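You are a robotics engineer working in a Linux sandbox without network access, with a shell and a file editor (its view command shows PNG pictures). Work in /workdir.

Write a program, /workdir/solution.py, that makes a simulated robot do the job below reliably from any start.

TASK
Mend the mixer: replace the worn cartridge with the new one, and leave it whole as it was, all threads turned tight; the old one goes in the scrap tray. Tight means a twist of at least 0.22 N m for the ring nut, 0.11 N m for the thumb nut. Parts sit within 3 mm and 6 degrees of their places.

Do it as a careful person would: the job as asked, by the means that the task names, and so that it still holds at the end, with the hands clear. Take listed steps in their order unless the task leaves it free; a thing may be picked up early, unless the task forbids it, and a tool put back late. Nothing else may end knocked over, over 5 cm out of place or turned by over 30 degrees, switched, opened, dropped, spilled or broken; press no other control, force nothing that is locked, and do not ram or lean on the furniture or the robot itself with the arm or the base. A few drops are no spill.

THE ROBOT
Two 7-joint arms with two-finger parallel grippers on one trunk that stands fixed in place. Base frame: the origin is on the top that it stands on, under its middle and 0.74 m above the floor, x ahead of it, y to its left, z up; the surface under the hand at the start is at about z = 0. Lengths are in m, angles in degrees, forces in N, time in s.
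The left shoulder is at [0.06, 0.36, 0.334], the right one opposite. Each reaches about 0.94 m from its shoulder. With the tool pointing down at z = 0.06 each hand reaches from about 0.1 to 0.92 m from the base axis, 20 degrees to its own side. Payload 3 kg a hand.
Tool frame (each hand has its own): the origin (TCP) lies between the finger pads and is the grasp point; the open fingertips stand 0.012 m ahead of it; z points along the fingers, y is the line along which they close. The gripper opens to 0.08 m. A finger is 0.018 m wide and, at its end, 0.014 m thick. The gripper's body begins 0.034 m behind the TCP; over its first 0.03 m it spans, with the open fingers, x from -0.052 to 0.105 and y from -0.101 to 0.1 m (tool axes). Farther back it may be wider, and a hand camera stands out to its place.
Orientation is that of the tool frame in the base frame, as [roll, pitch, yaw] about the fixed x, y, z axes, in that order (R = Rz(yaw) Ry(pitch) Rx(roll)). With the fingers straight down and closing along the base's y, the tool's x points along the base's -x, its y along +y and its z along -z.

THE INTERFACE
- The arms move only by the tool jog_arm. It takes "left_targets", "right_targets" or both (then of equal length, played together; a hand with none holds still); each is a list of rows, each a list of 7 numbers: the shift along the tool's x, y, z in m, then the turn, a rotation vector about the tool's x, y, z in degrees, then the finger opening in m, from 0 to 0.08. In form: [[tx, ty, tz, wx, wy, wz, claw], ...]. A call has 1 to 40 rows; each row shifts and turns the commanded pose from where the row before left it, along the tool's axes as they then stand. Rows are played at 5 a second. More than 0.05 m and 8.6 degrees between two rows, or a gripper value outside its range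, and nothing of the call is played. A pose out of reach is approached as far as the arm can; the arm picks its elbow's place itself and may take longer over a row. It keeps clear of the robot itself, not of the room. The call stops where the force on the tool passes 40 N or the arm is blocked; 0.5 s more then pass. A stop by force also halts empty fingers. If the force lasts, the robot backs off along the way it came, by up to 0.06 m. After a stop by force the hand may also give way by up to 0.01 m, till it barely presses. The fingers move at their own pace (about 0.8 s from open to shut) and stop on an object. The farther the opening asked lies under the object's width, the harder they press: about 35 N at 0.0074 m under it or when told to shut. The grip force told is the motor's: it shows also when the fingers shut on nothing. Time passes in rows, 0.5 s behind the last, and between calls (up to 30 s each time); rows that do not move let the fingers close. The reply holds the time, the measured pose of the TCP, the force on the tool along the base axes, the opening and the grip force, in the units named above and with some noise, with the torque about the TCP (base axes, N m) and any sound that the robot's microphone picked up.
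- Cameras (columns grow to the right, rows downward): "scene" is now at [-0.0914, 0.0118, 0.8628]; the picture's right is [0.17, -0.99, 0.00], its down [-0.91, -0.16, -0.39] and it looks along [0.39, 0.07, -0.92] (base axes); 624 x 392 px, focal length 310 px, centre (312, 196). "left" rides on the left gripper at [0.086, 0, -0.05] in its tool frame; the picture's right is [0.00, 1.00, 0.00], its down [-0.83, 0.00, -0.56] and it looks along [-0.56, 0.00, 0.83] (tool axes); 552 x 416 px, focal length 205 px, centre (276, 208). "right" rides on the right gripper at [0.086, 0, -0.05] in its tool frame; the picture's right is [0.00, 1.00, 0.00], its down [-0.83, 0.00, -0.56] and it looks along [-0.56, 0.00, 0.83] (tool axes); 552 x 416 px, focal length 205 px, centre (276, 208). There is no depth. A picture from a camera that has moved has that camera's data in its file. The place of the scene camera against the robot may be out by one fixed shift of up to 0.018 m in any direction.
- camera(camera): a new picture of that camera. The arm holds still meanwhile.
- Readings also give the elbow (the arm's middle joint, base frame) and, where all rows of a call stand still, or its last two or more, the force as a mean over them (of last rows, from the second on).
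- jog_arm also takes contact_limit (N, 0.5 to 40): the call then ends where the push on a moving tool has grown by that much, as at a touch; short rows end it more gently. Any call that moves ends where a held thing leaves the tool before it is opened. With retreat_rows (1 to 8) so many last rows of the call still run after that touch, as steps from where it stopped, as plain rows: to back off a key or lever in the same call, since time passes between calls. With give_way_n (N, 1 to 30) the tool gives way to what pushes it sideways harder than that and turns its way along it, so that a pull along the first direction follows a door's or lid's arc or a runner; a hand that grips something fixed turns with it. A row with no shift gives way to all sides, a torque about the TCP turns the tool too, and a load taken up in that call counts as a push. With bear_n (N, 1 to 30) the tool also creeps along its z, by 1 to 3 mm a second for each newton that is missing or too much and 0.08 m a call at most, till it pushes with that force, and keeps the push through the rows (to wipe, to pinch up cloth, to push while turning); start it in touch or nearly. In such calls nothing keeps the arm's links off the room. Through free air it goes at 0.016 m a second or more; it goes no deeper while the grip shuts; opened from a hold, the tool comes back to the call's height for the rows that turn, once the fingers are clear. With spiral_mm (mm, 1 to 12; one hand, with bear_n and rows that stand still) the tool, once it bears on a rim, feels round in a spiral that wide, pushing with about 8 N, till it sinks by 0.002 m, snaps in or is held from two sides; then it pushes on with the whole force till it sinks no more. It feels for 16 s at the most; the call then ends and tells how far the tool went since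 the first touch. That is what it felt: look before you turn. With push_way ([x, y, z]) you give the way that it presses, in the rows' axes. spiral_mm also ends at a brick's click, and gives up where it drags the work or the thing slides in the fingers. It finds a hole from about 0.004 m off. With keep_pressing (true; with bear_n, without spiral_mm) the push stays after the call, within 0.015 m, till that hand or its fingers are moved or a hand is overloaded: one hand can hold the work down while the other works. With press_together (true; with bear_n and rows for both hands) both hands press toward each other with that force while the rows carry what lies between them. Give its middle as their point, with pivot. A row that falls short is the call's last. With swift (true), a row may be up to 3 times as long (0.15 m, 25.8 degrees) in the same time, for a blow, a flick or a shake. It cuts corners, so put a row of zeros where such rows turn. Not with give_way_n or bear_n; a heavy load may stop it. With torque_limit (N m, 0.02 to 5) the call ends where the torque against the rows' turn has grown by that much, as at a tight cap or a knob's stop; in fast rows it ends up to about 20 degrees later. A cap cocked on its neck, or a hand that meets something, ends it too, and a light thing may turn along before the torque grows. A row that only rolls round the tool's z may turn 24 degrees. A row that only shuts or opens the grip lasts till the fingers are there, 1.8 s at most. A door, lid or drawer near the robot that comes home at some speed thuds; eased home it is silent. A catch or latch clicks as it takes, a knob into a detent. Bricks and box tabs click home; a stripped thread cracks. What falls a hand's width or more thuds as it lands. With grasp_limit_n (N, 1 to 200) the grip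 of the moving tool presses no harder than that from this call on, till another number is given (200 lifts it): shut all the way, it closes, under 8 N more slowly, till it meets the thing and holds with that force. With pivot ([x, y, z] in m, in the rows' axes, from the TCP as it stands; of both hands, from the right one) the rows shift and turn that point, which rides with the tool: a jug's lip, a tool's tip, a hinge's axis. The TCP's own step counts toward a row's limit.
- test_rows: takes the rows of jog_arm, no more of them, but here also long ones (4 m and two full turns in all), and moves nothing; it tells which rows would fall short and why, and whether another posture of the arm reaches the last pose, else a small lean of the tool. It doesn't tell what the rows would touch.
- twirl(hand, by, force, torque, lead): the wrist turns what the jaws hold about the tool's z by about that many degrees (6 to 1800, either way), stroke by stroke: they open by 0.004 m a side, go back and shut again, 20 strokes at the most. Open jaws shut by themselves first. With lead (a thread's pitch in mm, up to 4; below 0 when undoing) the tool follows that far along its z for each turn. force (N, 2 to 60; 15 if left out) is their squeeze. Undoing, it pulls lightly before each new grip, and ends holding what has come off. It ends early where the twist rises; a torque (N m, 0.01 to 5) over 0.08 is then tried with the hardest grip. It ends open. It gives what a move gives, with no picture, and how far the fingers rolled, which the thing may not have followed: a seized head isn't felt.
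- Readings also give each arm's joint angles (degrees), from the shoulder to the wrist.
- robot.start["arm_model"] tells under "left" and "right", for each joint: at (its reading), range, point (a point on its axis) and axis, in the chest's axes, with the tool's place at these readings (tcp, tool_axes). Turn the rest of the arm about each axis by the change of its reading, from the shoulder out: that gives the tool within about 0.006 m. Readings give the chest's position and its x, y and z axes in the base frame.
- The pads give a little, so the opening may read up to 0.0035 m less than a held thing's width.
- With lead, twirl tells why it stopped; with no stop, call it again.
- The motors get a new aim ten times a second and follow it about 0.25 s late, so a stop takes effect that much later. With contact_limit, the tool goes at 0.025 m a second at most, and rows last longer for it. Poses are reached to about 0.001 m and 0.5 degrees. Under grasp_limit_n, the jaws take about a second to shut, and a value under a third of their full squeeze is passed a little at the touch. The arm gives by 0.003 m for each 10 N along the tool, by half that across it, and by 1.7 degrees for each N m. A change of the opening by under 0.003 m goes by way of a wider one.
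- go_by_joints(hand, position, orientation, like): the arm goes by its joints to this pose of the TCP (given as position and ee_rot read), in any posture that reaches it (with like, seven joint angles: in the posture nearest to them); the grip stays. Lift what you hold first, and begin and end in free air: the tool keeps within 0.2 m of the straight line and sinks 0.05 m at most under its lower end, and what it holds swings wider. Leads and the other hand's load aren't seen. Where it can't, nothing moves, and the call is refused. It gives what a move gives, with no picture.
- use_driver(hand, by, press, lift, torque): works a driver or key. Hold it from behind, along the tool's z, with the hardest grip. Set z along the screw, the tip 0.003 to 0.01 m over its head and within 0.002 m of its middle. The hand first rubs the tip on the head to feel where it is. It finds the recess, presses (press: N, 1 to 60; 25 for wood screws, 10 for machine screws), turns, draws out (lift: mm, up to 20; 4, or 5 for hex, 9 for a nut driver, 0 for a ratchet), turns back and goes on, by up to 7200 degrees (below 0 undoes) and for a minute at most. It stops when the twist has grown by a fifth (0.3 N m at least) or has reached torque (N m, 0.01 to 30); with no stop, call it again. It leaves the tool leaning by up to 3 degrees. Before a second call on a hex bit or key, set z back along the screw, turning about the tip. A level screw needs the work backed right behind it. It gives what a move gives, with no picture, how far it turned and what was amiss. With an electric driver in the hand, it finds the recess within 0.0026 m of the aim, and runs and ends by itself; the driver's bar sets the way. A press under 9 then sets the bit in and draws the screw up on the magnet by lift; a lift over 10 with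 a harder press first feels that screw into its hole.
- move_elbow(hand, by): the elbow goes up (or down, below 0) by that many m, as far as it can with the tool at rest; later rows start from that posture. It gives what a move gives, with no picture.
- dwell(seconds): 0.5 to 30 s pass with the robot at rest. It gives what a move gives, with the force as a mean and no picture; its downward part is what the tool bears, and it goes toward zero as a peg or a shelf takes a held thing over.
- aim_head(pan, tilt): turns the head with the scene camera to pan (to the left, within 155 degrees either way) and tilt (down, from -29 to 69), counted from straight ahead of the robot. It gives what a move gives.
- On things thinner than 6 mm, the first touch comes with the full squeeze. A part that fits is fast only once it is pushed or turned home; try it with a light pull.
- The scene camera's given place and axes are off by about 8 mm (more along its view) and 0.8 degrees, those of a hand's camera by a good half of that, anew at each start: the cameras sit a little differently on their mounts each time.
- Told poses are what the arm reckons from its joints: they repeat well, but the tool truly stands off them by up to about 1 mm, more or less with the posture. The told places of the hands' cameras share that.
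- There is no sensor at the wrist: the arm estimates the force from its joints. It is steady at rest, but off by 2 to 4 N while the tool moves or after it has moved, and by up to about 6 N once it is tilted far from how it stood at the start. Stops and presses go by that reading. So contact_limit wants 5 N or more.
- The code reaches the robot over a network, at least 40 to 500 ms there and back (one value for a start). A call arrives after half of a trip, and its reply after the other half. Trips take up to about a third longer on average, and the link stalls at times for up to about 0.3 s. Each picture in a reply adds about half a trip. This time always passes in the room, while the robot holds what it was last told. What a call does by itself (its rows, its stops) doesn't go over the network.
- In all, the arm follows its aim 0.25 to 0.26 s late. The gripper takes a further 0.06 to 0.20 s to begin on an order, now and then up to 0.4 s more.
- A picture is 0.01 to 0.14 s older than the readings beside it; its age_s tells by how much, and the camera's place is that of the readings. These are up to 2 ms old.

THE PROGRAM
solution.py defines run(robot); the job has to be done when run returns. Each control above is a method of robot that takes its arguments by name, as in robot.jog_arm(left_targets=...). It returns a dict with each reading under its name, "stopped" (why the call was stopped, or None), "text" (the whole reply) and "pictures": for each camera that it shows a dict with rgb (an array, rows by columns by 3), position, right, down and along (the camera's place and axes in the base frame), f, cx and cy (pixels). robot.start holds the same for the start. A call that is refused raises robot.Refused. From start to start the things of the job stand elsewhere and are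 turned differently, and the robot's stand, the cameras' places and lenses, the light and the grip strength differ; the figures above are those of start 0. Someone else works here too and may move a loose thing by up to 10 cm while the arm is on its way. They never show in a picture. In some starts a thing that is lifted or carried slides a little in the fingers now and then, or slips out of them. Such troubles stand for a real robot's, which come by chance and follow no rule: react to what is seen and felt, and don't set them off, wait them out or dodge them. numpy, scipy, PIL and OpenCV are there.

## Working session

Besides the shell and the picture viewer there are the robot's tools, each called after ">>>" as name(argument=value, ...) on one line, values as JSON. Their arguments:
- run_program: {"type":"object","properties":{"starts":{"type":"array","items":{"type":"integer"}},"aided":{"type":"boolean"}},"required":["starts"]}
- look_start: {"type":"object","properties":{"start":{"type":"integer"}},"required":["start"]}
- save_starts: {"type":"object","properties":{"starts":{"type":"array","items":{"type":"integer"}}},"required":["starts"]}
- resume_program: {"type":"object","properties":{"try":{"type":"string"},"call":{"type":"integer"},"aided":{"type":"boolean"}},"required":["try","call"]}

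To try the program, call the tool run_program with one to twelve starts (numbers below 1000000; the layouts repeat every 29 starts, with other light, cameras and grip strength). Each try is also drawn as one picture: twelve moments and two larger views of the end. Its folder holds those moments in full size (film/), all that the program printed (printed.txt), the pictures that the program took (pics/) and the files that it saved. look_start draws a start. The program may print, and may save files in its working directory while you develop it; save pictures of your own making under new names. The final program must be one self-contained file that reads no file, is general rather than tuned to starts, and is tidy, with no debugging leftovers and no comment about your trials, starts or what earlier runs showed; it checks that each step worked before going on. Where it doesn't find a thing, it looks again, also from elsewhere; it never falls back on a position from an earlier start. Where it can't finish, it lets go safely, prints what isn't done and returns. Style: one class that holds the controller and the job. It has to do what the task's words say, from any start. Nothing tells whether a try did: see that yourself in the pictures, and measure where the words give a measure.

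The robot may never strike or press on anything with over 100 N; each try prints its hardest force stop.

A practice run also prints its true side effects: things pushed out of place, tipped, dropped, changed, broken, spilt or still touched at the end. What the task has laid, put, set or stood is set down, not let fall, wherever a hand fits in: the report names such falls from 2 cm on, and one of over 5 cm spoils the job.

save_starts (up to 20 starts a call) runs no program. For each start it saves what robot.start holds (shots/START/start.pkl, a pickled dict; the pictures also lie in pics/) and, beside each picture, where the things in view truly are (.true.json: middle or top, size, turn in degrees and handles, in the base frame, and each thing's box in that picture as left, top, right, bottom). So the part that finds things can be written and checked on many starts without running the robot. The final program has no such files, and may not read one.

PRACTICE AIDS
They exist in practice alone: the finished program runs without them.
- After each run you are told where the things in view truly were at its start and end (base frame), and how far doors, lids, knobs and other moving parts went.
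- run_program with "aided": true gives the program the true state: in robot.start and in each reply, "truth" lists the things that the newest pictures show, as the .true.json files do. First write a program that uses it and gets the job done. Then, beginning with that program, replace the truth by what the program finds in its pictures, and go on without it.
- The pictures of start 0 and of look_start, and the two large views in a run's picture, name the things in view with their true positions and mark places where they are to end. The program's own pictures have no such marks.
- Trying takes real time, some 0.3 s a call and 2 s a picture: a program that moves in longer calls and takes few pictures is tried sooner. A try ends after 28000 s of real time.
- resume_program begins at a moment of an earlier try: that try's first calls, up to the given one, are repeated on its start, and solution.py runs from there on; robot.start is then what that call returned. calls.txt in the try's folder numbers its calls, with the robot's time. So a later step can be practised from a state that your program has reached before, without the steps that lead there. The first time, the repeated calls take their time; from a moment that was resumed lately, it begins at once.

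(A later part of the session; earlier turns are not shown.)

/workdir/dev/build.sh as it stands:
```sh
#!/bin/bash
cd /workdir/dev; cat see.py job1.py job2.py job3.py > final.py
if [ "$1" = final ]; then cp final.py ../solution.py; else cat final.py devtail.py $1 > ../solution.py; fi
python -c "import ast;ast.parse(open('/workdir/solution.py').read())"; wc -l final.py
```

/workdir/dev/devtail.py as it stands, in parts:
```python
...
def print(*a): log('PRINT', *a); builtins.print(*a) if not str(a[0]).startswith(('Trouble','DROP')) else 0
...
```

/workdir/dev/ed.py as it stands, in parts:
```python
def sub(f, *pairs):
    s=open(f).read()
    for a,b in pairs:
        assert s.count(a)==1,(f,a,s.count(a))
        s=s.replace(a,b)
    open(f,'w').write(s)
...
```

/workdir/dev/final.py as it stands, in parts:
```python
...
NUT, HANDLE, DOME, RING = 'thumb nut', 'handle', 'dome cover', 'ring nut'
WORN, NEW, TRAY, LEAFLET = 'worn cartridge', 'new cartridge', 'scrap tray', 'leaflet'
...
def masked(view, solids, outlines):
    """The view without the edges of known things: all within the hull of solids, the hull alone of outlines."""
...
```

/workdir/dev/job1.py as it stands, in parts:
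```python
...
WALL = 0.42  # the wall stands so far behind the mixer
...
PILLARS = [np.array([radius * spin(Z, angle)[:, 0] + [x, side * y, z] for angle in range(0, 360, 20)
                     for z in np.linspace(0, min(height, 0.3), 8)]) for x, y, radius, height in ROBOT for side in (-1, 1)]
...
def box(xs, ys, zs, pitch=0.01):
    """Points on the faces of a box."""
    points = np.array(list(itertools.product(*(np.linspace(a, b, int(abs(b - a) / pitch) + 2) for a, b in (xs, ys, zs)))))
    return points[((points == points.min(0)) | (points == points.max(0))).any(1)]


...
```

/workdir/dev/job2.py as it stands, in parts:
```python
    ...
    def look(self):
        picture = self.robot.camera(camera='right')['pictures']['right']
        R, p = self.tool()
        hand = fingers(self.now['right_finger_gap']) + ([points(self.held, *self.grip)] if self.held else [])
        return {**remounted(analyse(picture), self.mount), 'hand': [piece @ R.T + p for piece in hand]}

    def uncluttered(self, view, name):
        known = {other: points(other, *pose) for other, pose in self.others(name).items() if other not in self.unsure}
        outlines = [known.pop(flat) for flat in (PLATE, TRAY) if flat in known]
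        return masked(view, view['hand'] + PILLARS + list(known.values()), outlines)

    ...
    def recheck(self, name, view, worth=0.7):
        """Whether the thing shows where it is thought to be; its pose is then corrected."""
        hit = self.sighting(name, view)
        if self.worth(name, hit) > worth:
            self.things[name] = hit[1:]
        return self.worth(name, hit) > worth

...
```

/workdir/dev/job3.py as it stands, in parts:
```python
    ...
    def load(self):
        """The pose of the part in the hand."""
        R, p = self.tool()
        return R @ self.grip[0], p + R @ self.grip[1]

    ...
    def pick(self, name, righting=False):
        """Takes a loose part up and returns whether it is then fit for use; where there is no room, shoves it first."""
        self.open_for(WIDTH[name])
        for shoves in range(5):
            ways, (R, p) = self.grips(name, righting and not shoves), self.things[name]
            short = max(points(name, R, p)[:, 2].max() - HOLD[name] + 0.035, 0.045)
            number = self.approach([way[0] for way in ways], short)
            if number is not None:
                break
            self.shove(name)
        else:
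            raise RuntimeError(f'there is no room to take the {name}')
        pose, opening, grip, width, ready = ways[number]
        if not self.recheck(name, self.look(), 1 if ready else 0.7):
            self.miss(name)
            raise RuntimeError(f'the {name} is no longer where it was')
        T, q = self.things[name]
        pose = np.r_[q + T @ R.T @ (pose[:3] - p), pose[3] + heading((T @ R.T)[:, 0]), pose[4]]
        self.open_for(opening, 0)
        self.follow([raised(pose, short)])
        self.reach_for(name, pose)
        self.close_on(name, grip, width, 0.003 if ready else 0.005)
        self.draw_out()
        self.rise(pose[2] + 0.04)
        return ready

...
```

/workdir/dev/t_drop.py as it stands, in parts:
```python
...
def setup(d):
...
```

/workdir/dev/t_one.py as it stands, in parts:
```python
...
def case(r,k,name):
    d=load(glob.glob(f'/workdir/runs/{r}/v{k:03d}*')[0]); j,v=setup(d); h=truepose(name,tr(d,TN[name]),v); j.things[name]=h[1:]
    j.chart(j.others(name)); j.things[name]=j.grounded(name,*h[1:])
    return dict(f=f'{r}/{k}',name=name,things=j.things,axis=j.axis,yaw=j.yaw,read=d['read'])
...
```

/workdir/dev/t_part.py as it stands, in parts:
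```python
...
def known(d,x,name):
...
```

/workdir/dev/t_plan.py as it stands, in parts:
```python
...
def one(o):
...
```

```bash
cd /workdir/dev; cat devtail.py; echo ------; cat x1.py; echo ------; cat x2.py; echo -----; cat rep.sh tr.sh ed.py; echo ----; cat t_one.py
```

```text
import builtins, pickle, time, traceback, functools
np.set_printoptions(precision=4, suppress=True, linewidth=200)
_log = open('log.txt', 'w')
def log(*a): builtins.print(*a, file=_log, flush=True)
def print(*a): log('PRINT', *a); builtins.print(*a) if not str(a[0]).startswith(('Trouble','DROP')) else 0
_TN = {NUT: 'thumb nut', HANDLE: 'mixer handle', DOME: 'dome cover', RING: 'ring nut', WORN: 'worn cartridge', NEW: 'new cartridge', TRAY: 'scrap', LEAFLET: 'leaflet'}
def _fmt(v):
    if isinstance(v, dict): return 'view'
    if isinstance(v, (list, tuple)):
        if len(v) == 3 and isinstance(v[1], np.ndarray) and v[1].shape == (3, 3): return '(%.2f lean %.0f %s)' % (v[0], lean(v[1]), v[2].round(4))
        return '[%d: %s]' % (len(v), ' '.join(_fmt(q) for q in v[:2]))
    if isinstance(v, np.ndarray): return 'lean %.0f' % lean(v) if v.shape == (3, 3) else str(v.round(4))
    if isinstance(v, float): return '%.4f' % v
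    return str(v)[:110]
class Dev(Mender):
    depth = 0; n = 0; truth = {}; label = ''
    def call(self, control, **a):
        try: return super().call(control, **a)
        finally:
            l = self.now; self.elbow = min(getattr(self, 'elbow', (9,)), (l['right_elbow'][2], *l['right_elbow'][:2])); self.calls = getattr(self, 'calls', 0) + 1
            for t in l.get('truth') or []: self.truth[t['name']] = t
            extra = {k: v for k, v in a.items() if k not in ('right_targets', 'hand', 'like')}
            if extra or l['stopped'] or l.get('heard'):
                t = self.truth.get(_TN.get(self.held)); rel = ''
                if t and l.get('truth'): rel = 'TRUE rel %s tilt %s yaw %s' % (((np.array(t['centre']) - self.tool()[1]) * 1000).round(1), t['tilt'], t['yaw'])
                log('  ' * self.depth + f"> {control} {extra} t={l['time_s']} {self.pose().round(4)} F={l['right_force']} gap={l['right_finger_gap']} {l.get('fingers rolled', '')} {rel} {l.get('heard') or ''} {(l['stopped'] or '').replace('the force on the tool changed by as much as was asked', 'TOUCH').split(';')[0][:140]}")
    def look(self):
        camera = self.robot.camera
        def keep(**a):
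            r = camera(**a); p = r['pictures']['right']; self.n += 1
            for t in r.get('truth') or []: self.truth[t['name']] = t
            d = {k: v for k, v in p.items() if k != 'rgb'}
            d.update(png=cv2.imencode('.png', p['rgb'][:, :, ::-1])[1], truth=r.get('truth'), held=self.held, read={k: v for k, v in self.now.items() if k not in ('pictures', 'text', 'truth')},
                     state={k: getattr(self, k) for k in ('mount', 'axis', 'yaw', 'things', 'unsure', 'held', 'grip', 'gap', 'claw', 'opening')})
            pickle.dump(d, open(f"v{self.n:03d}_{self.label}.pkl", 'wb')); log('  ' * self.depth + f'picture {self.n} at {self.pose().round(3)}')
            return r
        class Proxy:
            camera = staticmethod(keep)
        robot, self.robot = self.robot, Proxy
        try: return super().look()
        finally: self.robot = robot
    def reaches(self, way):
        ok = super().reaches(way)
        if not ok: log('  ' * self.depth + 'unreachable', way[-1].round(3))
        return ok
    def err(self, name):
        t = self.truth.get(_TN.get(name))
        if t is None or name not in self.things: return ''
        R, p = self.things[name]; P = points(name, R, p); c = p + R @ ((SHAPES[name][:, :3].min(0) + SHAPES[name][:, :3].max(0)) / 2)
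        return 'ERR %s tilt %s/%.0f' % (((c - np.array(t.get('centre', t.get('top')))) * 1000).round(1), t.get('tilt'), lean(R))
def _wrap(k):
    f = getattr(Mender, k)
    @functools.wraps(f)
    def g(self, *a, **kw):
        big = k in ('survey', 'remove', 'install', 'scrap', 'locate', 'examine', 'pick', 'set_down', 'take_off', 'put_on', 'tighten', 'seated', 'withdraw', 'shove')
        old = self.label
        if big:
            log('  ' * self.depth + k, *map(_fmt, a), 't=%s' % self.now['time_s']); self.depth += 1
            self.label = k.replace('_', '') + '_' + str(a[0] if a and isinstance(a[0], str) else self.held).replace(' ', '')
        t0 = time.process_time()
        try:
            r = f(self, *a, **kw)
            name = a[0] if a and isinstance(a[0], str) else None
            if k != 'recheck' or not r or len(a) > 2 and a[2] != 0.6 or len(a) == 2:
                log('  ' * self.depth + '=', k, *([] if big else map(_fmt, a)), '->', _fmt(r), self.err(name) if k in ('recheck', 'examine', 'locate') else '', 'cpu %.1f' % (time.process_time() - t0))
            return r
        finally:
            self.label = old
            if big: self.depth -= 1
    setattr(Dev, k, g)
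for _k in 'survey remove install scrap locate examine pick set_down take_off put_on tighten seated withdraw recheck refresh candidates find calibrate grips spots feel_down shove pushes approach'.split(): _wrap(_k)
_refine = refine
def refine(*a, **kw):
    r = _refine(*a, **kw)
    import sys
    if sys._getframe(1).f_code.co_name in ('height_fit',) or sys._getframe(2).f_code.co_name == 'recheck': log('        refine', _fmt(r), 'moved', ((r[2] - a[3]) * 1000).round(1), 'turn %.1f' % heading((r[1] @ a[2].T)[:, 0]))
    return r
def run(robot):
    j = Dev(robot)
    try: j.run()
    except Exception: print(traceback.format_exc())
    print('t', j.now['time_s'], 'pictures', j.n, 'lowest elbow', j.elbow, 'cpu %.0f' % time.process_time())
------

import random
_rows = Dev.rows
class Drop(Dev):
    """Dev only: lets parts fall during carries."""
    chance = 0.4; dropped = None
    def __init__(self, robot):
        super().__init__(robot); self.rng = random.Random(int(robot.start['pictures']['scene']['rgb'].sum())); self.count = {}; self.armed = False
    def follow(self, way):
        if self.held and self.armed and len(way) > 3 and self.count.get(self.held, 0) < 1 and self.rng.random() < self.chance:
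            self.count[self.held] = self.count.get(self.held, 0) + 1
            rows = self.rows(way)[:38]; k = self.rng.randrange(max(len(rows) - 3, 1)); T = self.targets(rows[:k + 5] + [np.zeros(6)] * 2)
            for t in T[k:k + 3]: t[6] = min(self.gap + 0.012, 0.08)
            log('DROP', self.held, 'row', k, 'of', len(rows)); print('DROP', self.held)
            self.call('jog_arm', right_targets=T); self.jaws(0)
        return super().follow(way)
    def take_off(self, name):
        self.armed = True
        return super().take_off(name)
def run(robot):
    j = Drop(robot)
    try: j.run()
    except Exception: print(traceback.format_exc())
    print('t', j.now['time_s'], 'pictures', j.n, 'lowest elbow', j.elbow, 'cpu %.0f' % time.process_time())
------

import random
TRIES = 3
class Torture(Dev):
    """Dev only: drops parts during carries, then recovers them."""
    armed = False
    def follow(self, way):
        if self.held and self.armed and len(way) > 3:
            self.armed = False
            rows = self.rows(way)[:38]; k = self.rng.randrange(max(len(rows) - 2, 1)); T = self.targets(rows[:k + 5] + [np.zeros(6)] * 2)
            for t in T[k:k + 3]: t[6] = min(self.gap + 0.008, 0.08)
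            log('DROP', self.held, 'row', k, 'of', len(rows))
            self.call('jog_arm', right_targets=T); self.jaws(0)
        return super().follow(way)
    budget = 10 ** 9
    def look(self):
        if self.n > self.budget: raise RuntimeError('over budget')
        return super().look()
    def recover(self, name):
        if name == WORN: return self.scrap()
        self.fetch(name); self.set_down()
    def trial(self, name, outward):
        if name == WORN:
            self.insist(self.take_off, WORN) if self.on_mixer(self.things[WORN][1]) else self.insist(lambda: (self.locate(WORN), self.pick(WORN)))
            outward = True
        else: self.insist(self.fetch, name)
        try:
            self.armed = not outward
            self.travel(self.over_mixer(STEM_TOP + HOLD[name] + 0.015 - 0.056 * (name in (WORN, NEW)), self.yaw))
            self.armed = True
            self.set_down()
        except RuntimeError as e: log('PRINT dropped:', e)
        self.armed = False
        if self.held: self.free_hand(); print('RESULT', name, 'not dropped'); return True
        self.budget = self.n + 45; t0 = self.now['time_s']; c0 = time.process_time()
        try: self.insist(self.locate, name)
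        except RuntimeError: pass
        t = dict(self.truth.get(_TN[name], {})); e = self.err(name)
        try: self.insist(self.recover, name); ok = True
        except RuntimeError as ex: ok = False
        self.budget = 10 ** 9
        print('RESULT', name, 'landed', t.get('centre'), 'tilt', t.get('tilt'), 'OK' if ok else 'FAILED', 'in %.0f s cpu %.0f' % (self.now['time_s'] - t0, time.process_time() - c0), e)
        return ok
    def run(self):
        self.rng = random.Random(int(self.robot.start['pictures']['scene']['rgb'].sum()))
        self.insist(self.stow_left_arm); self.insist(self.survey)
        for name in (NUT, HANDLE, DOME, RING): self.insist(self.remove, name)
        self.insist(self.locate, TRAY)
        names = [NEW, HANDLE, self.rng.choice([RING, DOME, NUT]), self.rng.choice([NEW, HANDLE])]; self.rng.shuffle(names); lost = set()
        for name in [WORN] + names:
            if name in lost: continue
            log('TRIAL', name)
            try: ok = self.trial(name, self.rng.random() < 0.5)
            except RuntimeError as e: print('RESULT', name, 'LOST', e); ok = False
            if not ok: lost.add(name)
            if self.held: self.forget(); self.jaws(0.06)
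            self.unsure -= {n for n in self.unsure if n in self.things and n == TRAY}
        self.withdraw()
def run(robot):
    j = Torture(robot)
    try: j.run()
    except Exception: print(traceback.format_exc())
    print('t', j.now['time_s'], 'pictures', j.n, 'lowest elbow', j.elbow, 'cpu %.0f' % time.process_time())
-----
#!/bin/bash
# short report of a run
for d in /workdir/runs/$1_*; do echo "== $(basename $d): $(grep -h '^PRINT' $d/log.txt | sed 's/PRINT //' | cut -c1-150 | tr '\n' '|')"; done
#!/bin/bash
# tr.sh run part [lines]: compact trace of a trial
awk "/^TRIAL $2/{f=1} f&&/^DROP/{g=1} g{print} g&&/^PRINT RESULT/{exit}" /workdir/runs/$1/log.txt | grep -v "unreachable\|refine\|picture\|= approach .*[0-9] *cpu\|= refresh\|candidates\|feel_down\|= locate\|= shove\|^ *locate\|^ *shove\|^ *examine\|= spots\|contact_limit': 6" | sed 's/  */ /g; s/cpu.*//' | cut -c1-${4:-190} | head -${3:-30}
def sub(f, *pairs):
    s=open(f).read()
    for a,b in pairs:
        assert s.count(a)==1,(f,a,s.count(a))
        s=s.replace(a,b)
    open(f,'w').write(s)
def between(f, a, b, new):
    s=open(f).read(); i=s.index(a); j=s.index(b,i+1) if b else len(s)
    open(f,'w').write(s[:i]+new+s[j:])
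----
from t_plan import *
def case(r,k,name):
    d=load(glob.glob(f'/workdir/runs/{r}/v{k:03d}*')[0]); j,v=setup(d); h=truepose(name,tr(d,TN[name]),v); j.things[name]=h[1:]
    j.chart(j.others(name)); j.things[name]=j.grounded(name,*h[1:])
    return dict(f=f'{r}/{k}',name=name,things=j.things,axis=j.axis,yaw=j.yaw,read=d['read'])
if __name__=='__main__':
    a=sys.argv[1:]; out=[one(case(a[i],int(a[i+1]),LAB[a[i+2]])) for i in range(0,len(a),3)]
    for o in out: print(o[0])
    pickle.dump(out,open('plan.pkl','wb'))
```

```bash
cd /workdir/dev; ./tr.sh 041_start9 handle 40; echo; ./tr.sh 041_start1 handle 50; cat t_plan.py t_sheet.py
```

```text
DROP handle row 0 of 23
 > dwell {'seconds': 2} t=715.2 [ 0.3775 0.0672 0.169 5.9007 -0.2 ] F=[2.7, -0.5, -0.2] gap=0.0 
PRINT dropped: the handle slipped out of the fingers
 = examine -> False ERR [ 236.2 -131.9 3.2] tilt 0/90 
 = examine -> False ERR [ 260.8 -127.8 3.2] tilt 0/90 
 = examine -> True ERR [-0.4 -0.4 -0. ] tilt 0/0 
 = recheck handle view -> True ERR [-0.3 -0.2 -0. ] tilt 0/0 
pick handle False t=832.1
 = grips handle False -> [0: ] 
 = approach [0: ] 0.0465 -> None 
 = pushes handle -> [2: [3: [0.1093 0.1514 0.016 0. 0. ] [ 0.0312 -0.018 0. 0. 0. ]] [3: [ 0.1145 0.1294 0.0306 150. 50. ] [ 0.0348 -0.0093 0. 0. 0. ]]] 
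 > jog_arm {'contact_limit': 10} t=851.3 [0.1398 0.134 0.0158 0. 0.3 ] F=[2.2, -0.4, 0.2] gap=0.0 
 = examine -> True ERR [-0.8 -0.7 -0. ] tilt 0/0 
 = grips handle False -> [0: ] 
 = approach [0: ] 0.0465 -> None 
 = pushes handle -> [0: ] 
 = approach [0: ] 0.0500 -> None 
PRINT Trouble: the handle lies out of reach.
 = examine -> True ERR [-0.8 -0.9 -0. ] tilt 0/0 
pick handle False t=910.5
 = grips handle False -> [0: ] 
 = approach [0: ] 0.0465 -> None 
 = pushes handle -> [0: ] 
 = approach [0: ] 0.0500 -> None 
PRINT Trouble: the handle lies out of reach.
 = examine -> False ERR [ 238. -120. 3.2] tilt 0/90 
 = examine -> True ERR [-1. -0.3 -0. ] tilt 0/0 
pick handle False t=1014.0
 = grips handle False -> [0: ] 
 = approach [0: ] 0.0465 -> None 
 = pushes handle -> [0: ] 
 = approach [0: ] 0.0500 -> None 
PRINT Trouble: the handle lies out of reach.
PRINT RESULT handle landed [0.184, 0.109, 0.013] tilt 0 FAILED in 306 s 

DROP handle row 7 of 24
 > dwell {'seconds': 2} t=543.3 [ 0.5237 -0.0731 0.2756 -0.3 0. ] F=[-1.8, 0.8, -0.1] gap=0.0 
PRINT dropped: the handle slipped out of the fingers
 = examine -> True ERR [-1.6 1.9 2. ] tilt 178/180 
 = recheck handle view -> True ERR [0.5 1.7 2. ] tilt 178/180 
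pick handle False t=571.3
 = grips handle False -> [2: [5: [ 0.4425 -0.0332 0.0234 -18.2582 -15. ] 0.0528] [5: [ 0.4425 -0.0332 0.02 -18.2582 -15. ] 0.0398]] 
 = recheck handle view 0.7000 -> True ERR [-6.9 5.4 2. ] tilt 178/180 
 > jog_arm {'contact_limit': 8} t=588.4 [ 0.4365 -0.029 0.0245 -20.2486 -14.9001] F=[1.0, 1.3, -1.2] gap=0.0527 
PRINT Trouble: the fingers did not meet the handle.
 = examine -> True ERR [-1.1 1.3 2. ] tilt 178/180 
pick handle False t=615.6
 = grips handle False -> [2: [5: [ 0.4402 -0.0348 0.0198 -15.1612 -15. ] 0.0528] [5: [ 0.4402 -0.0348 0.0198 -15.1612 -15. ] 0.0398]] 
 = recheck handle view 0.7000 -> True ERR [-8.7 4.6 2. ] tilt 178/180 
 > jog_arm {'contact_limit': 8} t=635.9 [ 0.4339 -0.0305 0.0196 -18.8 -14.9 ] F=[-0.2, -0.8, -0.7] gap=0.0532 
PRINT Trouble: the fingers did not meet the handle.
 = examine -> False ERR [-56.1 -66.9 5.2] tilt 178/90 
 = examine -> False ERR [63.6 -2. 1.7] tilt 178/180 
 = examine -> False ERR [ 13.1 -167.9 5.2] tilt 178/90 
 = examine -> True ERR [326.5 -27. 10.5] tilt 178/61 
pick handle False t=817.3
 = grips handle False -> [0: ] 
 = approach [0: ] 0.0656 -> None 
 = pushes handle -> [0: ] 
 = approach [0: ] 0.0500 -> None 
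PRINT Trouble: the handle lies out of reach.
PRINT RESULT handle landed [0.461, -0.047, 0.011] tilt 178 FAILED in 279 s 
from t_drop import *
import time
def mk(o):
    j=Mender(Rb); j.now=o['read']; j.things=dict(o['things']); j.axis=o['axis']; j.yaw=o['yaw']; walls(j); return j
def draw(j,name,pose=None,opening=0,shift=None,S=1100,half=0.16):
    c=middle(name,*j.things[name]); n=int(2*half*S); im=np.full((n,n,3),255,np.uint8)
    px=lambda P: np.c_[(c[1]+half-P[:,1])*S,(c[0]+half-P[:,0])*S].astype(int)
    def put(P,col):
        for q in px(P): cv2.circle(im,tuple(map(int,q)),1,col,-1)
    G=GROUND[j.fixed>0]; put(G[(np.abs(G-c[:2])<half).all(1)],(200,200,200))
    for k,v in j.things.items(): put(points(k,*v),(220,0,0) if k==name else (0,160,0) if k==SPOUT else (90,90,90))
    if pose is not None:
        put(PALM[PALM[:,2]>-0.06]@frame(pose).T+pose[:3],(170,200,255)); put(np.vstack(fingers(opening))[np.vstack(fingers(opening))[:,2]>-0.01]@frame(pose).T+pose[:3],(0,0,255))
        if shift is not None: a,b=px(np.array([pose[:3],pose[:3]+shift[:3]])); cv2.arrowedLine(im,tuple(map(int,a)),tuple(map(int,b)),(255,0,255),2)
    return im
def one(o):
    j=mk(o); name=o['name']; R,p=j.things[name]; t=time.time(); g=j.grips(name,False); t=time.time()-t
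    s='%-18s %-6s lean %3.0f at %s rel %s '%(o['f'][:18],name[:6],lean(R),middle(name,R,p)[:2].round(2),(middle(name,R,p)-j.axis)[:2].round(2))
    if g:
        pose,op,grip,w,ready=g[0]; L=landings(name,grip)
        s+='grips %3d best %s op %.3f w %.3f %s'%(len(g),pose[3:].round(),op,w,'READY' if ready else 'land %s'%(L[0][1:],) if L else 'noland'); im=draw(j,name,pose,op)
    else:
        P=j.pushes(name); s+='PUSHES %d %s'%(len(P),P and (P[0][0][2:].round(3),P[0][1][:2].round(3))); im=draw(j,name,*((P[0][0],0,P[0][1]) if P else ()))
    return s+' %.1fs'%t,im,bool(g),lean(R)
if __name__=='__main__':
    C=pickle.load(open('cases.pkl','rb'))
    with Pool(2) as P: out=P.map(one,C,1)
    for i,o in enumerate(out): print(i,o[0])
    pickle.dump(out,open('plan.pkl','wb'))
import pickle,sys,cv2,numpy as np
out=pickle.load(open('plan.pkl','rb')); ids=list(map(int,sys.argv[1:])); ims=[]
for i in ids:
    im=out[i][1].copy(); cv2.putText(im,str(i),(4,16),0,0.6,(0,0,0),2); cv2.rectangle(im,(0,0),(im.shape[1]-1,im.shape[0]-1),(0,0,0)); ims.append(im)
while len(ims)%5: ims.append(ims[0]*0)
cv2.imwrite('/workdir/pics/m1.png',np.vstack([np.hstack(ims[i:i+5]) for i in range(0,len(ims),5)])[:,:,::-1])
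```

```bash
cd /workdir/dev; awk '/^TRIAL handle/{f=1} f&&/^DROP/{g=1} g{print} g&&/^PRINT RESULT/{exit}' ../runs/041_start9/log.txt | grep -n "picture\|pick\|shove\|approach" | head -60 | cut -c1-150
```

```text
5:  = approach [40: [ 0.3513  0.0671  0.22   -0.4186  0.    ] [ 0.3513  0.0671  0.22   29.5814  0.    ]] -> 0  cpu 0.0
6:  picture 39 at [ 0.351  0.067  0.22  -0.4   -0.2  ]
9:    = approach [36: [ 0.4132 -0.0191  0.11   -0.4186  0.    ] [ 0.4132 -0.0191  0.11   29.5814  0.    ]] -> 0  cpu 0.0
10:    picture 40 at [ 0.413 -0.019  0.11  -0.601  0.3  ]
13:    = approach [36: [  0.4132  -0.0191   0.11   119.5814   0.    ] [ 0.4132 -0.0191  0.11   89.5814  0.    ]] -> 0  cpu 0.0
14:    picture 41 at [  0.414  -0.019   0.11  119.5    -0.1  ]
17:    = approach [36: [  0.4132  -0.0191   0.11   209.5814   0.    ] [  0.4132  -0.0191   0.11   179.5814   0.    ]] -> 0  cpu 0.0
18:    picture 42 at [  0.413  -0.019   0.11  209.8     0.1  ]
23:    = approach [36: [  0.4519  -0.0224   0.11   209.5814   0.    ] [  0.4519  -0.0224   0.11   179.5814   0.    ]] -> 0  cpu 0.0
24:    picture 43 at [  0.452  -0.022   0.11  209.5    -0.1  ]
27:    = approach [36: [  0.4519  -0.0224   0.11   -30.4186   0.    ] [ 0.4519 -0.0224  0.11   -0.4186  0.    ]] -> 0  cpu 0.0
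28:    picture 44 at [  0.452  -0.022   0.11  -30.399  -0.1  ]
31:    = approach [36: [ 0.4519 -0.0224  0.11   89.5814  0.    ] [  0.4519  -0.0224   0.11   119.5814   0.    ]] -> 0  cpu 0.0
32:    picture 45 at [ 0.452 -0.022  0.11  89.299  0.4  ]
36:  = approach [40: [  0.3513   0.0671   0.26   179.5814   0.    ] [  0.3513   0.0671   0.26   209.5814   0.    ]] -> 0  cpu 0.0
37:  picture 46 at [  0.351   0.067   0.26  179.7     0.1  ]
40:    = approach [33: [  0.1915   0.101    0.135  179.5814   0.    ] [  0.1915   0.101    0.135  149.5814   0.    ]] -> 0  cpu 0.0
41:    picture 47 at [  0.191   0.101   0.135 179.7    -0.1  ]
44:    = approach [33: [ 0.1915  0.101   0.135  -0.4186  0.    ] [ 0.1915  0.101   0.135  29.5814  0.    ]] -> 0  cpu 0.0
45:    picture 48 at [ 0.191  0.101  0.135 -0.501 -0.3  ]
51:  = approach [33: [ 0.1897  0.1039  0.22   -0.4186  0.    ] [ 0.1897  0.1039  0.22   29.5814  0.    ]] -> 0  cpu 0.0
52:  picture 49 at [ 0.189  0.104  0.22  -0.5    0.2  ]
57:pick handle False t=832.1
59:  = approach [0: ] 0.0465 -> None  cpu 0.0
60:  shove handle t=834.3
62:    = approach [2: [0.1093 0.1514 0.016  0.     0.    ] [  0.1145   0.1294   0.0306 150.      50.    ]] 0.0500 -> 0  cpu 0.0
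67:      = approach [33: [ 0.1897  0.104   0.22   -0.4186  0.    ] [ 0.1897  0.104   0.22   29.5814  0.    ]] -> 0  cpu 0.0
68:      picture 50 at [ 0.189  0.104  0.22  -0.5   -0.3  ]
71:        = approach [33: [ 0.2011  0.0966  0.135  -0.4186  0.    ] [ 0.2011  0.0966  0.135  29.5814  0.    ]] -> 0  cpu 0.0
72:        picture 51 at [ 0.201  0.097  0.135 -0.499  0.3  ]
75:        = approach [33: [  0.2011   0.0966   0.135  119.5814   0.    ] [ 0.2011  0.0966  0.1349 89.5814  0.    ]] -> 0  cpu 0.0
76:        picture 52 at [  0.2     0.097   0.134 119.4     0.2  ]
81:    = shove -> None  cpu 12.9
83:  = approach [0: ] 0.0465 -> None  cpu 0.0
84:  shove handle t=880.3
86:    = approach [0: ] 0.0500 -> None  cpu 0.0
89:  = approach [33: [  0.2012   0.0963   0.22   119.5814   0.    ] [ 0.2012  0.0963  0.22   89.5814  0.    ]] -> 0  cpu 0.0
90:  picture 53 at [  0.202   0.096   0.22  119.9     0.1  ]
93:    = approach [33: [  0.2012   0.0964   0.135  119.5814   0.    ] [  0.2012   0.0964   0.135  149.5814   0.    ]] -> 0  cpu 0.0
94:    picture 54 at [  0.201   0.096   0.135 119.7     0.2  ]
97:    = approach [33: [  0.2012   0.0964   0.135  179.5814   0.    ] [  0.2612   0.096    0.1335 179.5814   0.    ]] -> 0  cpu 0.0
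98:    picture 55 at [  0.201   0.096   0.134 179.8    -0.2  ]
103:pick handle False t=910.5
105:  = approach [0: ] 0.0465 -> None  cpu 0.0
106:  shove handle t=915.8
108:    = approach [0: ] 0.0500 -> None  cpu 0.0
111:  = approach [33: [  0.2012   0.0962   0.22   179.5814   0.    ] [  0.2012   0.0962   0.22   209.5814   0.    ]] -> 0  cpu 0.0
112:  picture 56 at [  0.201   0.096   0.22  179.6    -0.   ]
114:  = approach [33: [ 0.2012  0.0962  0.26   -0.4186  0.    ] [ 0.2012  0.0962  0.26   29.5814  0.    ]] -> 0  cpu 0.0
115:  picture 57 at [ 0.201  0.097  0.26  -0.2   -0.1  ]
118:    = approach [36: [ 0.4408 -0.0222  0.11   -0.4186  0.    ] [ 0.4408 -0.0222  0.11   29.5814  0.    ]] -> 0  cpu 0.0
119:    picture 58 at [ 0.441 -0.022  0.11  -0.5    0.1  ]
122:    = approach [36: [  0.4408  -0.0222   0.11   119.5814   0.    ] [ 0.4408 -0.0222  0.11   89.5814  0.    ]] -> 0  cpu 0.0
123:    picture 59 at [  0.441  -0.023   0.11  119.799   0.1  ]
126:    = approach [36: [  0.4408  -0.0222   0.11   209.5814   0.    ] [  0.4408  -0.0222   0.11   179.5814   0.    ]] -> 0  cpu 0.0
127:    picture 60 at [  0.44   -0.022   0.11  209.4     0.2  ]
131:  = approach [23: [  0.12     0.1      0.3    179.5814   0.    ] [  0.12     0.1      0.3    209.5814   0.    ]] -> 0  cpu 0.0
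132:  picture 61 at [  0.12   0.1    0.3  179.6   -0.2 ]
135:    = approach [33: [  0.2014   0.0971   0.135  179.5814   0.    ] [  0.2014   0.0971   0.135  149.5814   0.    ]] -> 0  cpu 0.0
136:    picture 62 at [  0.201   0.097   0.135 179.599   0.2  ]
```

```bash
cd /workdir/dev; python t_one.py 041_start9 48 handle 041_start9 52 handle && python t_sheet.py 0 1; python - <<'E'
import pickle,glob,cv2,numpy as np
ims=[cv2.imdecode(pickle.load(open(glob.glob(f'/workdir/runs/041_start9/v{k:03d}*')[0],'rb'))['png'],1) for k in (49,53)]
a=cv2.imread('/workdir/pics/m1.png')[:, :704]
b=np.hstack(ims)
a=cv2.copyMakeBorder(a,0,0,0,b.shape[1]-a.shape[1],cv2.BORDER_CONSTANT)
cv2.imwrite('/workdir/pics/m1.png',np.vstack([a,b]))
E
```

```text
041_start9/48      handle lean   0 at [0.19 0.1 ] rel [-0.13 -0.03] PUSHES 2 (array([0.016, 0.   , 0.   ]), array([ 0.031, -0.018])) 0.1s
041_start9/52      handle lean   0 at [0.2 0.1] rel [-0.12 -0.03] PUSHES 0 [] 0.1s
```

View /workdir/pics/m1.png

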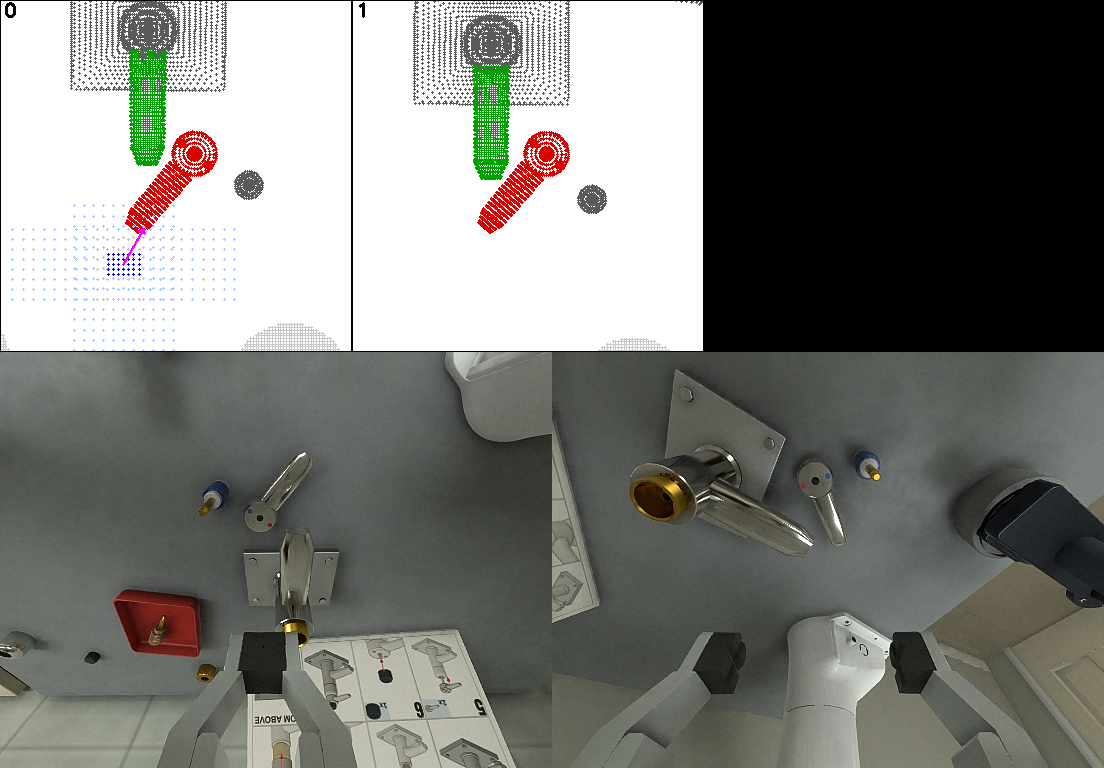

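```bash
cd /workdir/dev; cat > t_tmp.py <<'E'
from t_one import *
out=[]
for k in (48,52):
    c=case('041_start9',k,HANDLE); c['things']={n:v for n,v in c['things'].items() if n!=NEW}; out.append(one(c)); print(out[-1][0])
pickle.dump(out,open('plan.pkl','wb'))
E
python t_tmp.py; awk '/^TRIAL handle/{f=1} f&&/^DROP/{g=1} g{print} g&&/^PRINT RESULT/{exit}' ../runs/041_start1/log.txt | grep  "picture\|examine\|candidates\|locate" | tail -62 | sed 's/  */ /g' | cut -c1-200
```

```text
041_start9/48      handle lean   0 at [0.19 0.1 ] rel [-0.13 -0.03] PUSHES 67 (array([  0.019,  60.   , -30.   ]), array([-0.054,  0.054])) 0.1s
041_start9/52      handle lean   0 at [0.2 0.1] rel [-0.12 -0.03] PUSHES 94 (array([  0.031,  60.   , -30.   ]), array([-0.066,  0.038])) 0.1s
 picture 36 at [ 0.466 -0.05 0.143 -0.1 -0.2 ]
 = candidates handle view [ 0.4659 -0.0493 0.0105] 0.0300 <function rests at 0x7f6dba6e7ba0> -> [12: (0.53 lean 180 [ 0.4876 -0.0637 0.0257]) (0.53 lean 180 [ 0.4876 -0.0637 0.0257])] cpu 0.6
 = candidates handle view [ 0.4659 -0.0493 0.0105] 0.0300 <function leanings at 0x7f6dba6e7c40> -> [12: (0.40 lean 160 [ 0.4904 -0.0608 0.0271]) (0.38 lean 160 [ 0.4856 -0.0661 0.0271])] cpu 1.5
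 picture 37 at [ 0.466 -0.11 0.11 90.1 0.1 ]
 = candidates handle view [ 0.4659 -0.0493 0.0105] 0.0300 <function rests at 0x7f6dba6e7ba0> -> [12: (0.30 lean 180 [ 0.4904 -0.0676 0.0257]) (0.37 lean 180 [ 0.4903 -0.0673 0.0257])] cpu 0.6
 = candidates handle view [ 0.4659 -0.0493 0.0105] 0.0300 <function leanings at 0x7f6dba6e7c40> -> [12: (0.19 lean 160 [ 0.4847 -0.0913 0.0271]) (0.26 lean 160 [ 0.4964 -0.0733 0.0272])] cpu 1.4
 = examine -> True ERR [-1.1 1.3 2. ] tilt 178/180 cpu 5.8
 = locate -> None ERR [-1.1 1.3 2. ] tilt 178/180 cpu 11.8
 picture 38 at [ 0.44 -0.035 0.067 -15.147 -15.3 ]
locate handle t=640.6
 picture 39 at [ 0.459 -0.046 0.22 -30.3 0. ]
 = candidates handle view [ 0.4587 -0.0468 0.0207] 0.1600 -> [12: (0.26 lean 90 [ 0.3733 -0.0999 0.0197]) (0.26 lean 90 [ 0.4382 -0.1093 0.0197])] cpu 6.7
 examine handle lean 90 [ 0.3733 -0.0999 0.0197] t=646.0
 picture 40 at [ 0.402 -0.111 0.11 -30.4 0. ]
 = candidates handle view [ 0.4017 -0.1104 0.017 ] 0.0300 <function rests at 0x7f6dba6e7ba0> -> [12: (0.26 lean 90 [ 0.444 -0.1281 0.0197]) (0.26 lean 90 [ 0.4415 -0.1246 0.0197])] cpu 0.8
 = candidates handle view [ 0.4017 -0.1104 0.017 ] 0.0300 <function leanings at 0x7f6dba6e7c40> -> [12: (0.27 lean 110 [ 0.3757 -0.1272 0.026 ]) (0.26 lean 110 [ 0.438 -0.1242 0.026 ])] cpu 2.0
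 picture 41 at [ 0.402 -0.111 0.11 90.1 0.2 ]
 = candidates handle view [ 0.4017 -0.1104 0.017 ] 0.0300 <function rests at 0x7f6dba6e7ba0> -> [12: (0.20 lean 90 [ 0.4453 -0.0885 0.0197]) (0.17 lean 90 [ 0.4029 -0.1297 0.0197])] cpu 1.0
 = candidates handle view [ 0.4017 -0.1104 0.017 ] 0.0300 <function leanings at 0x7f6dba6e7c40> -> [12: (0.23 lean 110 [ 0.4567 -0.095 0.026 ]) (0.21 lean 110 [ 0.4529 -0.0973 0.026 ])] cpu 2.4
 picture 42 at [ 0.402 -0.11 0.11 209.7 0. ]
 = candidates handle view [ 0.4017 -0.1104 0.017 ] 0.0300 <function rests at 0x7f6dba6e7ba0> -> [12: (0.20 lean 90 [ 0.3914 -0.1242 0.0197]) (0.19 lean 90 [ 0.3921 -0.1123 0.0197])] cpu 0.8
 = candidates handle view [ 0.4017 -0.1104 0.017 ] 0.0300 <function leanings at 0x7f6dba6e7c40> -> [12: (0.27 lean 110 [ 0.3911 -0.1264 0.026 ]) (0.27 lean 110 [ 0.3911 -0.1265 0.026 ])] cpu 1.6
 = examine -> False ERR [-56.1 -66.9 5.2] tilt 178/90 cpu 15.9
 picture 43 at [ 0.459 -0.047 0.26 149.7 0.3 ]
 = candidates handle view [ 0.4587 -0.0468 0.0207] 0.2400 -> [13: (0.33 lean 180 [ 0.4966 -0.0534 0.0257]) (0.25 lean 90 [ 0.4899 -0.1736 0.0197])] cpu 7.8
 examine handle lean 180 [ 0.4966 -0.0534 0.0257] t=685.7
 picture 44 at [ 0.522 -0.104 0.11 89.5 -0. ]
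 = candidates handle view [ 0.5214 -0.0446 0.0105] 0.0300 <function rests at 0x7f6dba6e7ba0> -> [12: (0.31 lean 180 [ 0.4971 -0.0595 0.0257]) (0.31 lean 180 [ 0.4971 -0.0595 0.0257])] cpu 0.5
 = candidates handle view [ 0.5214 -0.0446 0.0105] 0.0300 <function leanings at 0x7f6dba6e7c40> -> [12: (0.26 lean 160 [ 0.4981 -0.0623 0.0271]) (0.24 lean 110 [ 0.519 -0.0706 0.026 ])] cpu 1.5
 picture 45 at [ 0.521 -0.045 0.264 209.7 0.1 ]
 = candidates handle view [ 0.5214 -0.0446 0.0105] 0.0300 <function rests at 0x7f6dba6e7ba0> -> [12: (0.12 lean 90 [ 0.4715 -0.0448 0.0197]) (0.11 lean 90 [ 0.5015 -0.103 0.0197])] cpu 0.3
 = candidates handle view [ 0.5214 -0.0446 0.0105] 0.0300 <function leanings at 0x7f6dba6e7c40> -> [12: (0.29 lean 110 [ 0.5035 -0.0761 0.026 ]) (0.27 lean 70 [ 0.5117 -0.0434 0.0185])] cpu 0.8
 picture 46 at [ 0.461 -0.044 0.133 0.1 0.1 ]
 = candidates handle view [ 0.5214 -0.0446 0.0105] 0.0300 <function rests at 0x7f6dba6e7ba0> -> [12: (0.32 lean 180 [ 0.4928 -0.0528 0.0257]) (0.32 lean 180 [ 0.4928 -0.0528 0.0257])] cpu 0.5
 = candidates handle view [ 0.5214 -0.0446 0.0105] 0.0300 <function leanings at 0x7f6dba6e7c40> -> [12: (0.21 lean 160 [ 0.4882 -0.0534 0.0272]) (0.21 lean 160 [ 0.4902 -0.0523 0.0271])] cpu 1.2
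 = examine -> False ERR [63.6 -2. 1.7] tilt 178/180 cpu 10.6
 examine handle lean 90 [ 0.4899 -0.1736 0.0197] t=720.8
 picture 47 at [ 0.476 -0.2 0.11 60. 0. ]
 = candidates handle view [ 0.4756 -0.2003 0.017 ] 0.0300 <function rests at 0x7f6dba6e7ba0> -> [12: (0.20 lean 90 [ 0.475 -0.2403 0.0197]) (0.20 lean 90 [ 0.4584 -0.1924 0.0197])] cpu 0.7
 = candidates handle view [ 0.4756 -0.2003 0.017 ] 0.0300 <function leanings at 0x7f6dba6e7c40> -> [12: (0.23 lean 70 [ 0.464 -0.1804 0.0185]) (0.23 lean 70 [ 0.4569 -0.1726 0.0185])] cpu 1.6
 picture 48 at [ 0.476 -0.2 0.11 179.5 -0. ]
 = candidates handle view [ 0.4756 -0.2003 0.017 ] 0.0300 <function rests at 0x7f6dba6e7ba0> -> [12: (0.20 lean 90 [ 0.5002 -0.2255 0.0197]) (0.18 lean 90 [ 0.5226 -0.2312 0.0197])] cpu 0.7
 = candidates handle view [ 0.4756 -0.2003 0.017 ] 0.0300 <function leanings at 0x7f6dba6e7c40> -> [12: (0.28 lean 110 [ 0.4768 -0.162 0.026 ]) (0.28 lean 110 [ 0.4757 -0.2477 0.026 ])] cpu 1.7
 picture 49 at [ 0.475 -0.2 0.11 -60. 0. ]
 = candidates handle view [ 0.4756 -0.2003 0.017 ] 0.0300 <function rests at 0x7f6dba6e7ba0> -> [12: (0.27 lean 90 [ 0.4571 -0.2259 0.0197]) (0.22 lean 90 [ 0.455 -0.154 0.0197])] cpu 0.7
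 = candidates handle view [ 0.4756 -0.2003 0.017 ] 0.0300 <function leanings at 0x7f6dba6e7c40> -> [12: (0.29 lean 70 [ 0.4638 -0.2229 0.0185]) (0.28 lean 110 [ 0.4911 -0.2357 0.026 ])] cpu 1.7
 = examine -> False ERR [ 13.1 -167.9 5.2] tilt 178/90 cpu 13.7
 picture 50 at [ 0.41 0.153 0.3 239.9 0.1 ]
 = candidates handle view [0.38 0.1 0.02] 0.2200 -> [13: (0.15 lean 3 [0.3735 0.0865 0.1646]) (0.24 lean 180 [ 0.466 -0.1137 0.0257])] cpu 7.6
 picture 51 at [ 0.4 -0.19 0.3 -30.6 -0.2 ]
 = candidates handle view [ 0.38 -0.2 0.02] 0.2200 -> [12: (0.42 lean 180 [ 0.4932 -0.0535 0.0257]) (0.15 lean 90 [ 0.3334 -0.1578 0.0197])] cpu 7.4
 picture 52 at [ 0.621 0.1 0.321 -30.1 0.2 ]
 = candidates handle view [0.62 0.1 0.02] 0.2200 -> [12: (0.36 lean 90 [ 0.7743 -0.0468 0.0197]) (0.36 lean 90 [ 0.7743 -0.0469 0.0197])] cpu 3.6
 examine handle lean 90 [ 0.7743 -0.0468 0.0197] t=803.8
 picture 53 at [ 0.689 -0.089 0.298 -0.099 -0.1 ]
 = candidates handle view [ 0.7866 -0.0744 0.017 ] 0.0300 <function rests at 0x7f6dba6e7ba0> -> [12: (0.35 lean 90 [ 0.7764 -0.0352 0.0197]) (0.35 lean 90 [ 0.7766 -0.0828 0.0197])] cpu 0.2
 = candidates handle view [ 0.7866 -0.0744 0.017 ] 0.0300 <function leanings at 0x7f6dba6e7c40> -> [12: (0.46 lean 70 [ 0.7818 -0.09 0.0185]) (0.46 lean 70 [ 0.7818 -0.09 0.0185])] cpu 0.5
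 picture 54 at [ 0.662 -0.139 0.266 29.6 -19.8 ]
 = candidates handle view [ 0.7866 -0.0744 0.017 ] 0.0300 <function rests at 0x7f6dba6e7ba0> -> [12: (0.26 lean 90 [ 0.7759 -0.088 0.0197]) (0.25 lean 90 [ 0.775 -0.1146 0.0197])] cpu 0.3
 = candidates handle view [ 0.7866 -0.0744 0.017 ] 0.0300 <function leanings at 0x7f6dba6e7c40> -> [12: (0.33 lean 70 [ 0.7671 -0.0969 0.0185]) (0.32 lean 70 [ 0.7675 -0.1236 0.0185])] cpu 0.5
 = examine -> True ERR [326.5 -27. 10.5] tilt 178/61 cpu 3.0
 = locate -> None ERR [326.5 -27. 10.5] tilt 178/61 cpu 77.1
```

```bash
cd /workdir/dev; python - <<'E'
from ed import *
sub('job3.py',("        if not self.recheck(name, self.look(), 1 if ready else 0.7):","        if ready and not self.recheck(name, self.look(), 1):"))
sub('job2.py',("""        return masked(view, view['hand'] + PILLARS + list(known.values()), outlines)""",
"""        wall = box((WALL, WALL), (-1, 1), (0, 0.1), 0.05) + self.axis
        return masked(view, [wall, *view['hand'], *PILLARS, *known.values()], outlines)"""))
E
cat > t_tmp.py <<'E'
from t_drop import *
ims=[]
for r,k in (('041_start1',53),('041_start1',52),('041_start9',49),('041_start1',51)):
    d=load(glob.glob(f'/workdir/runs/{r}/v{k:03d}*')[0]); j,v=setup(d); u=j.uncluttered(v,HANDLE)
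    im=cv2.imdecode(d['png'],1); m=(np.abs(u['edges']).sum(2)==0); im[m]=(im[m]*0.5+[0,0,100]).astype(np.uint8); ims.append(im)
cv2.imwrite('/workdir/pics/m1.png',np.vstack([np.hstack(ims[:2]),np.hstack(ims[2:])]))
E
./build.sh; python t_tmp.py
```

```text
1229 final.py
```

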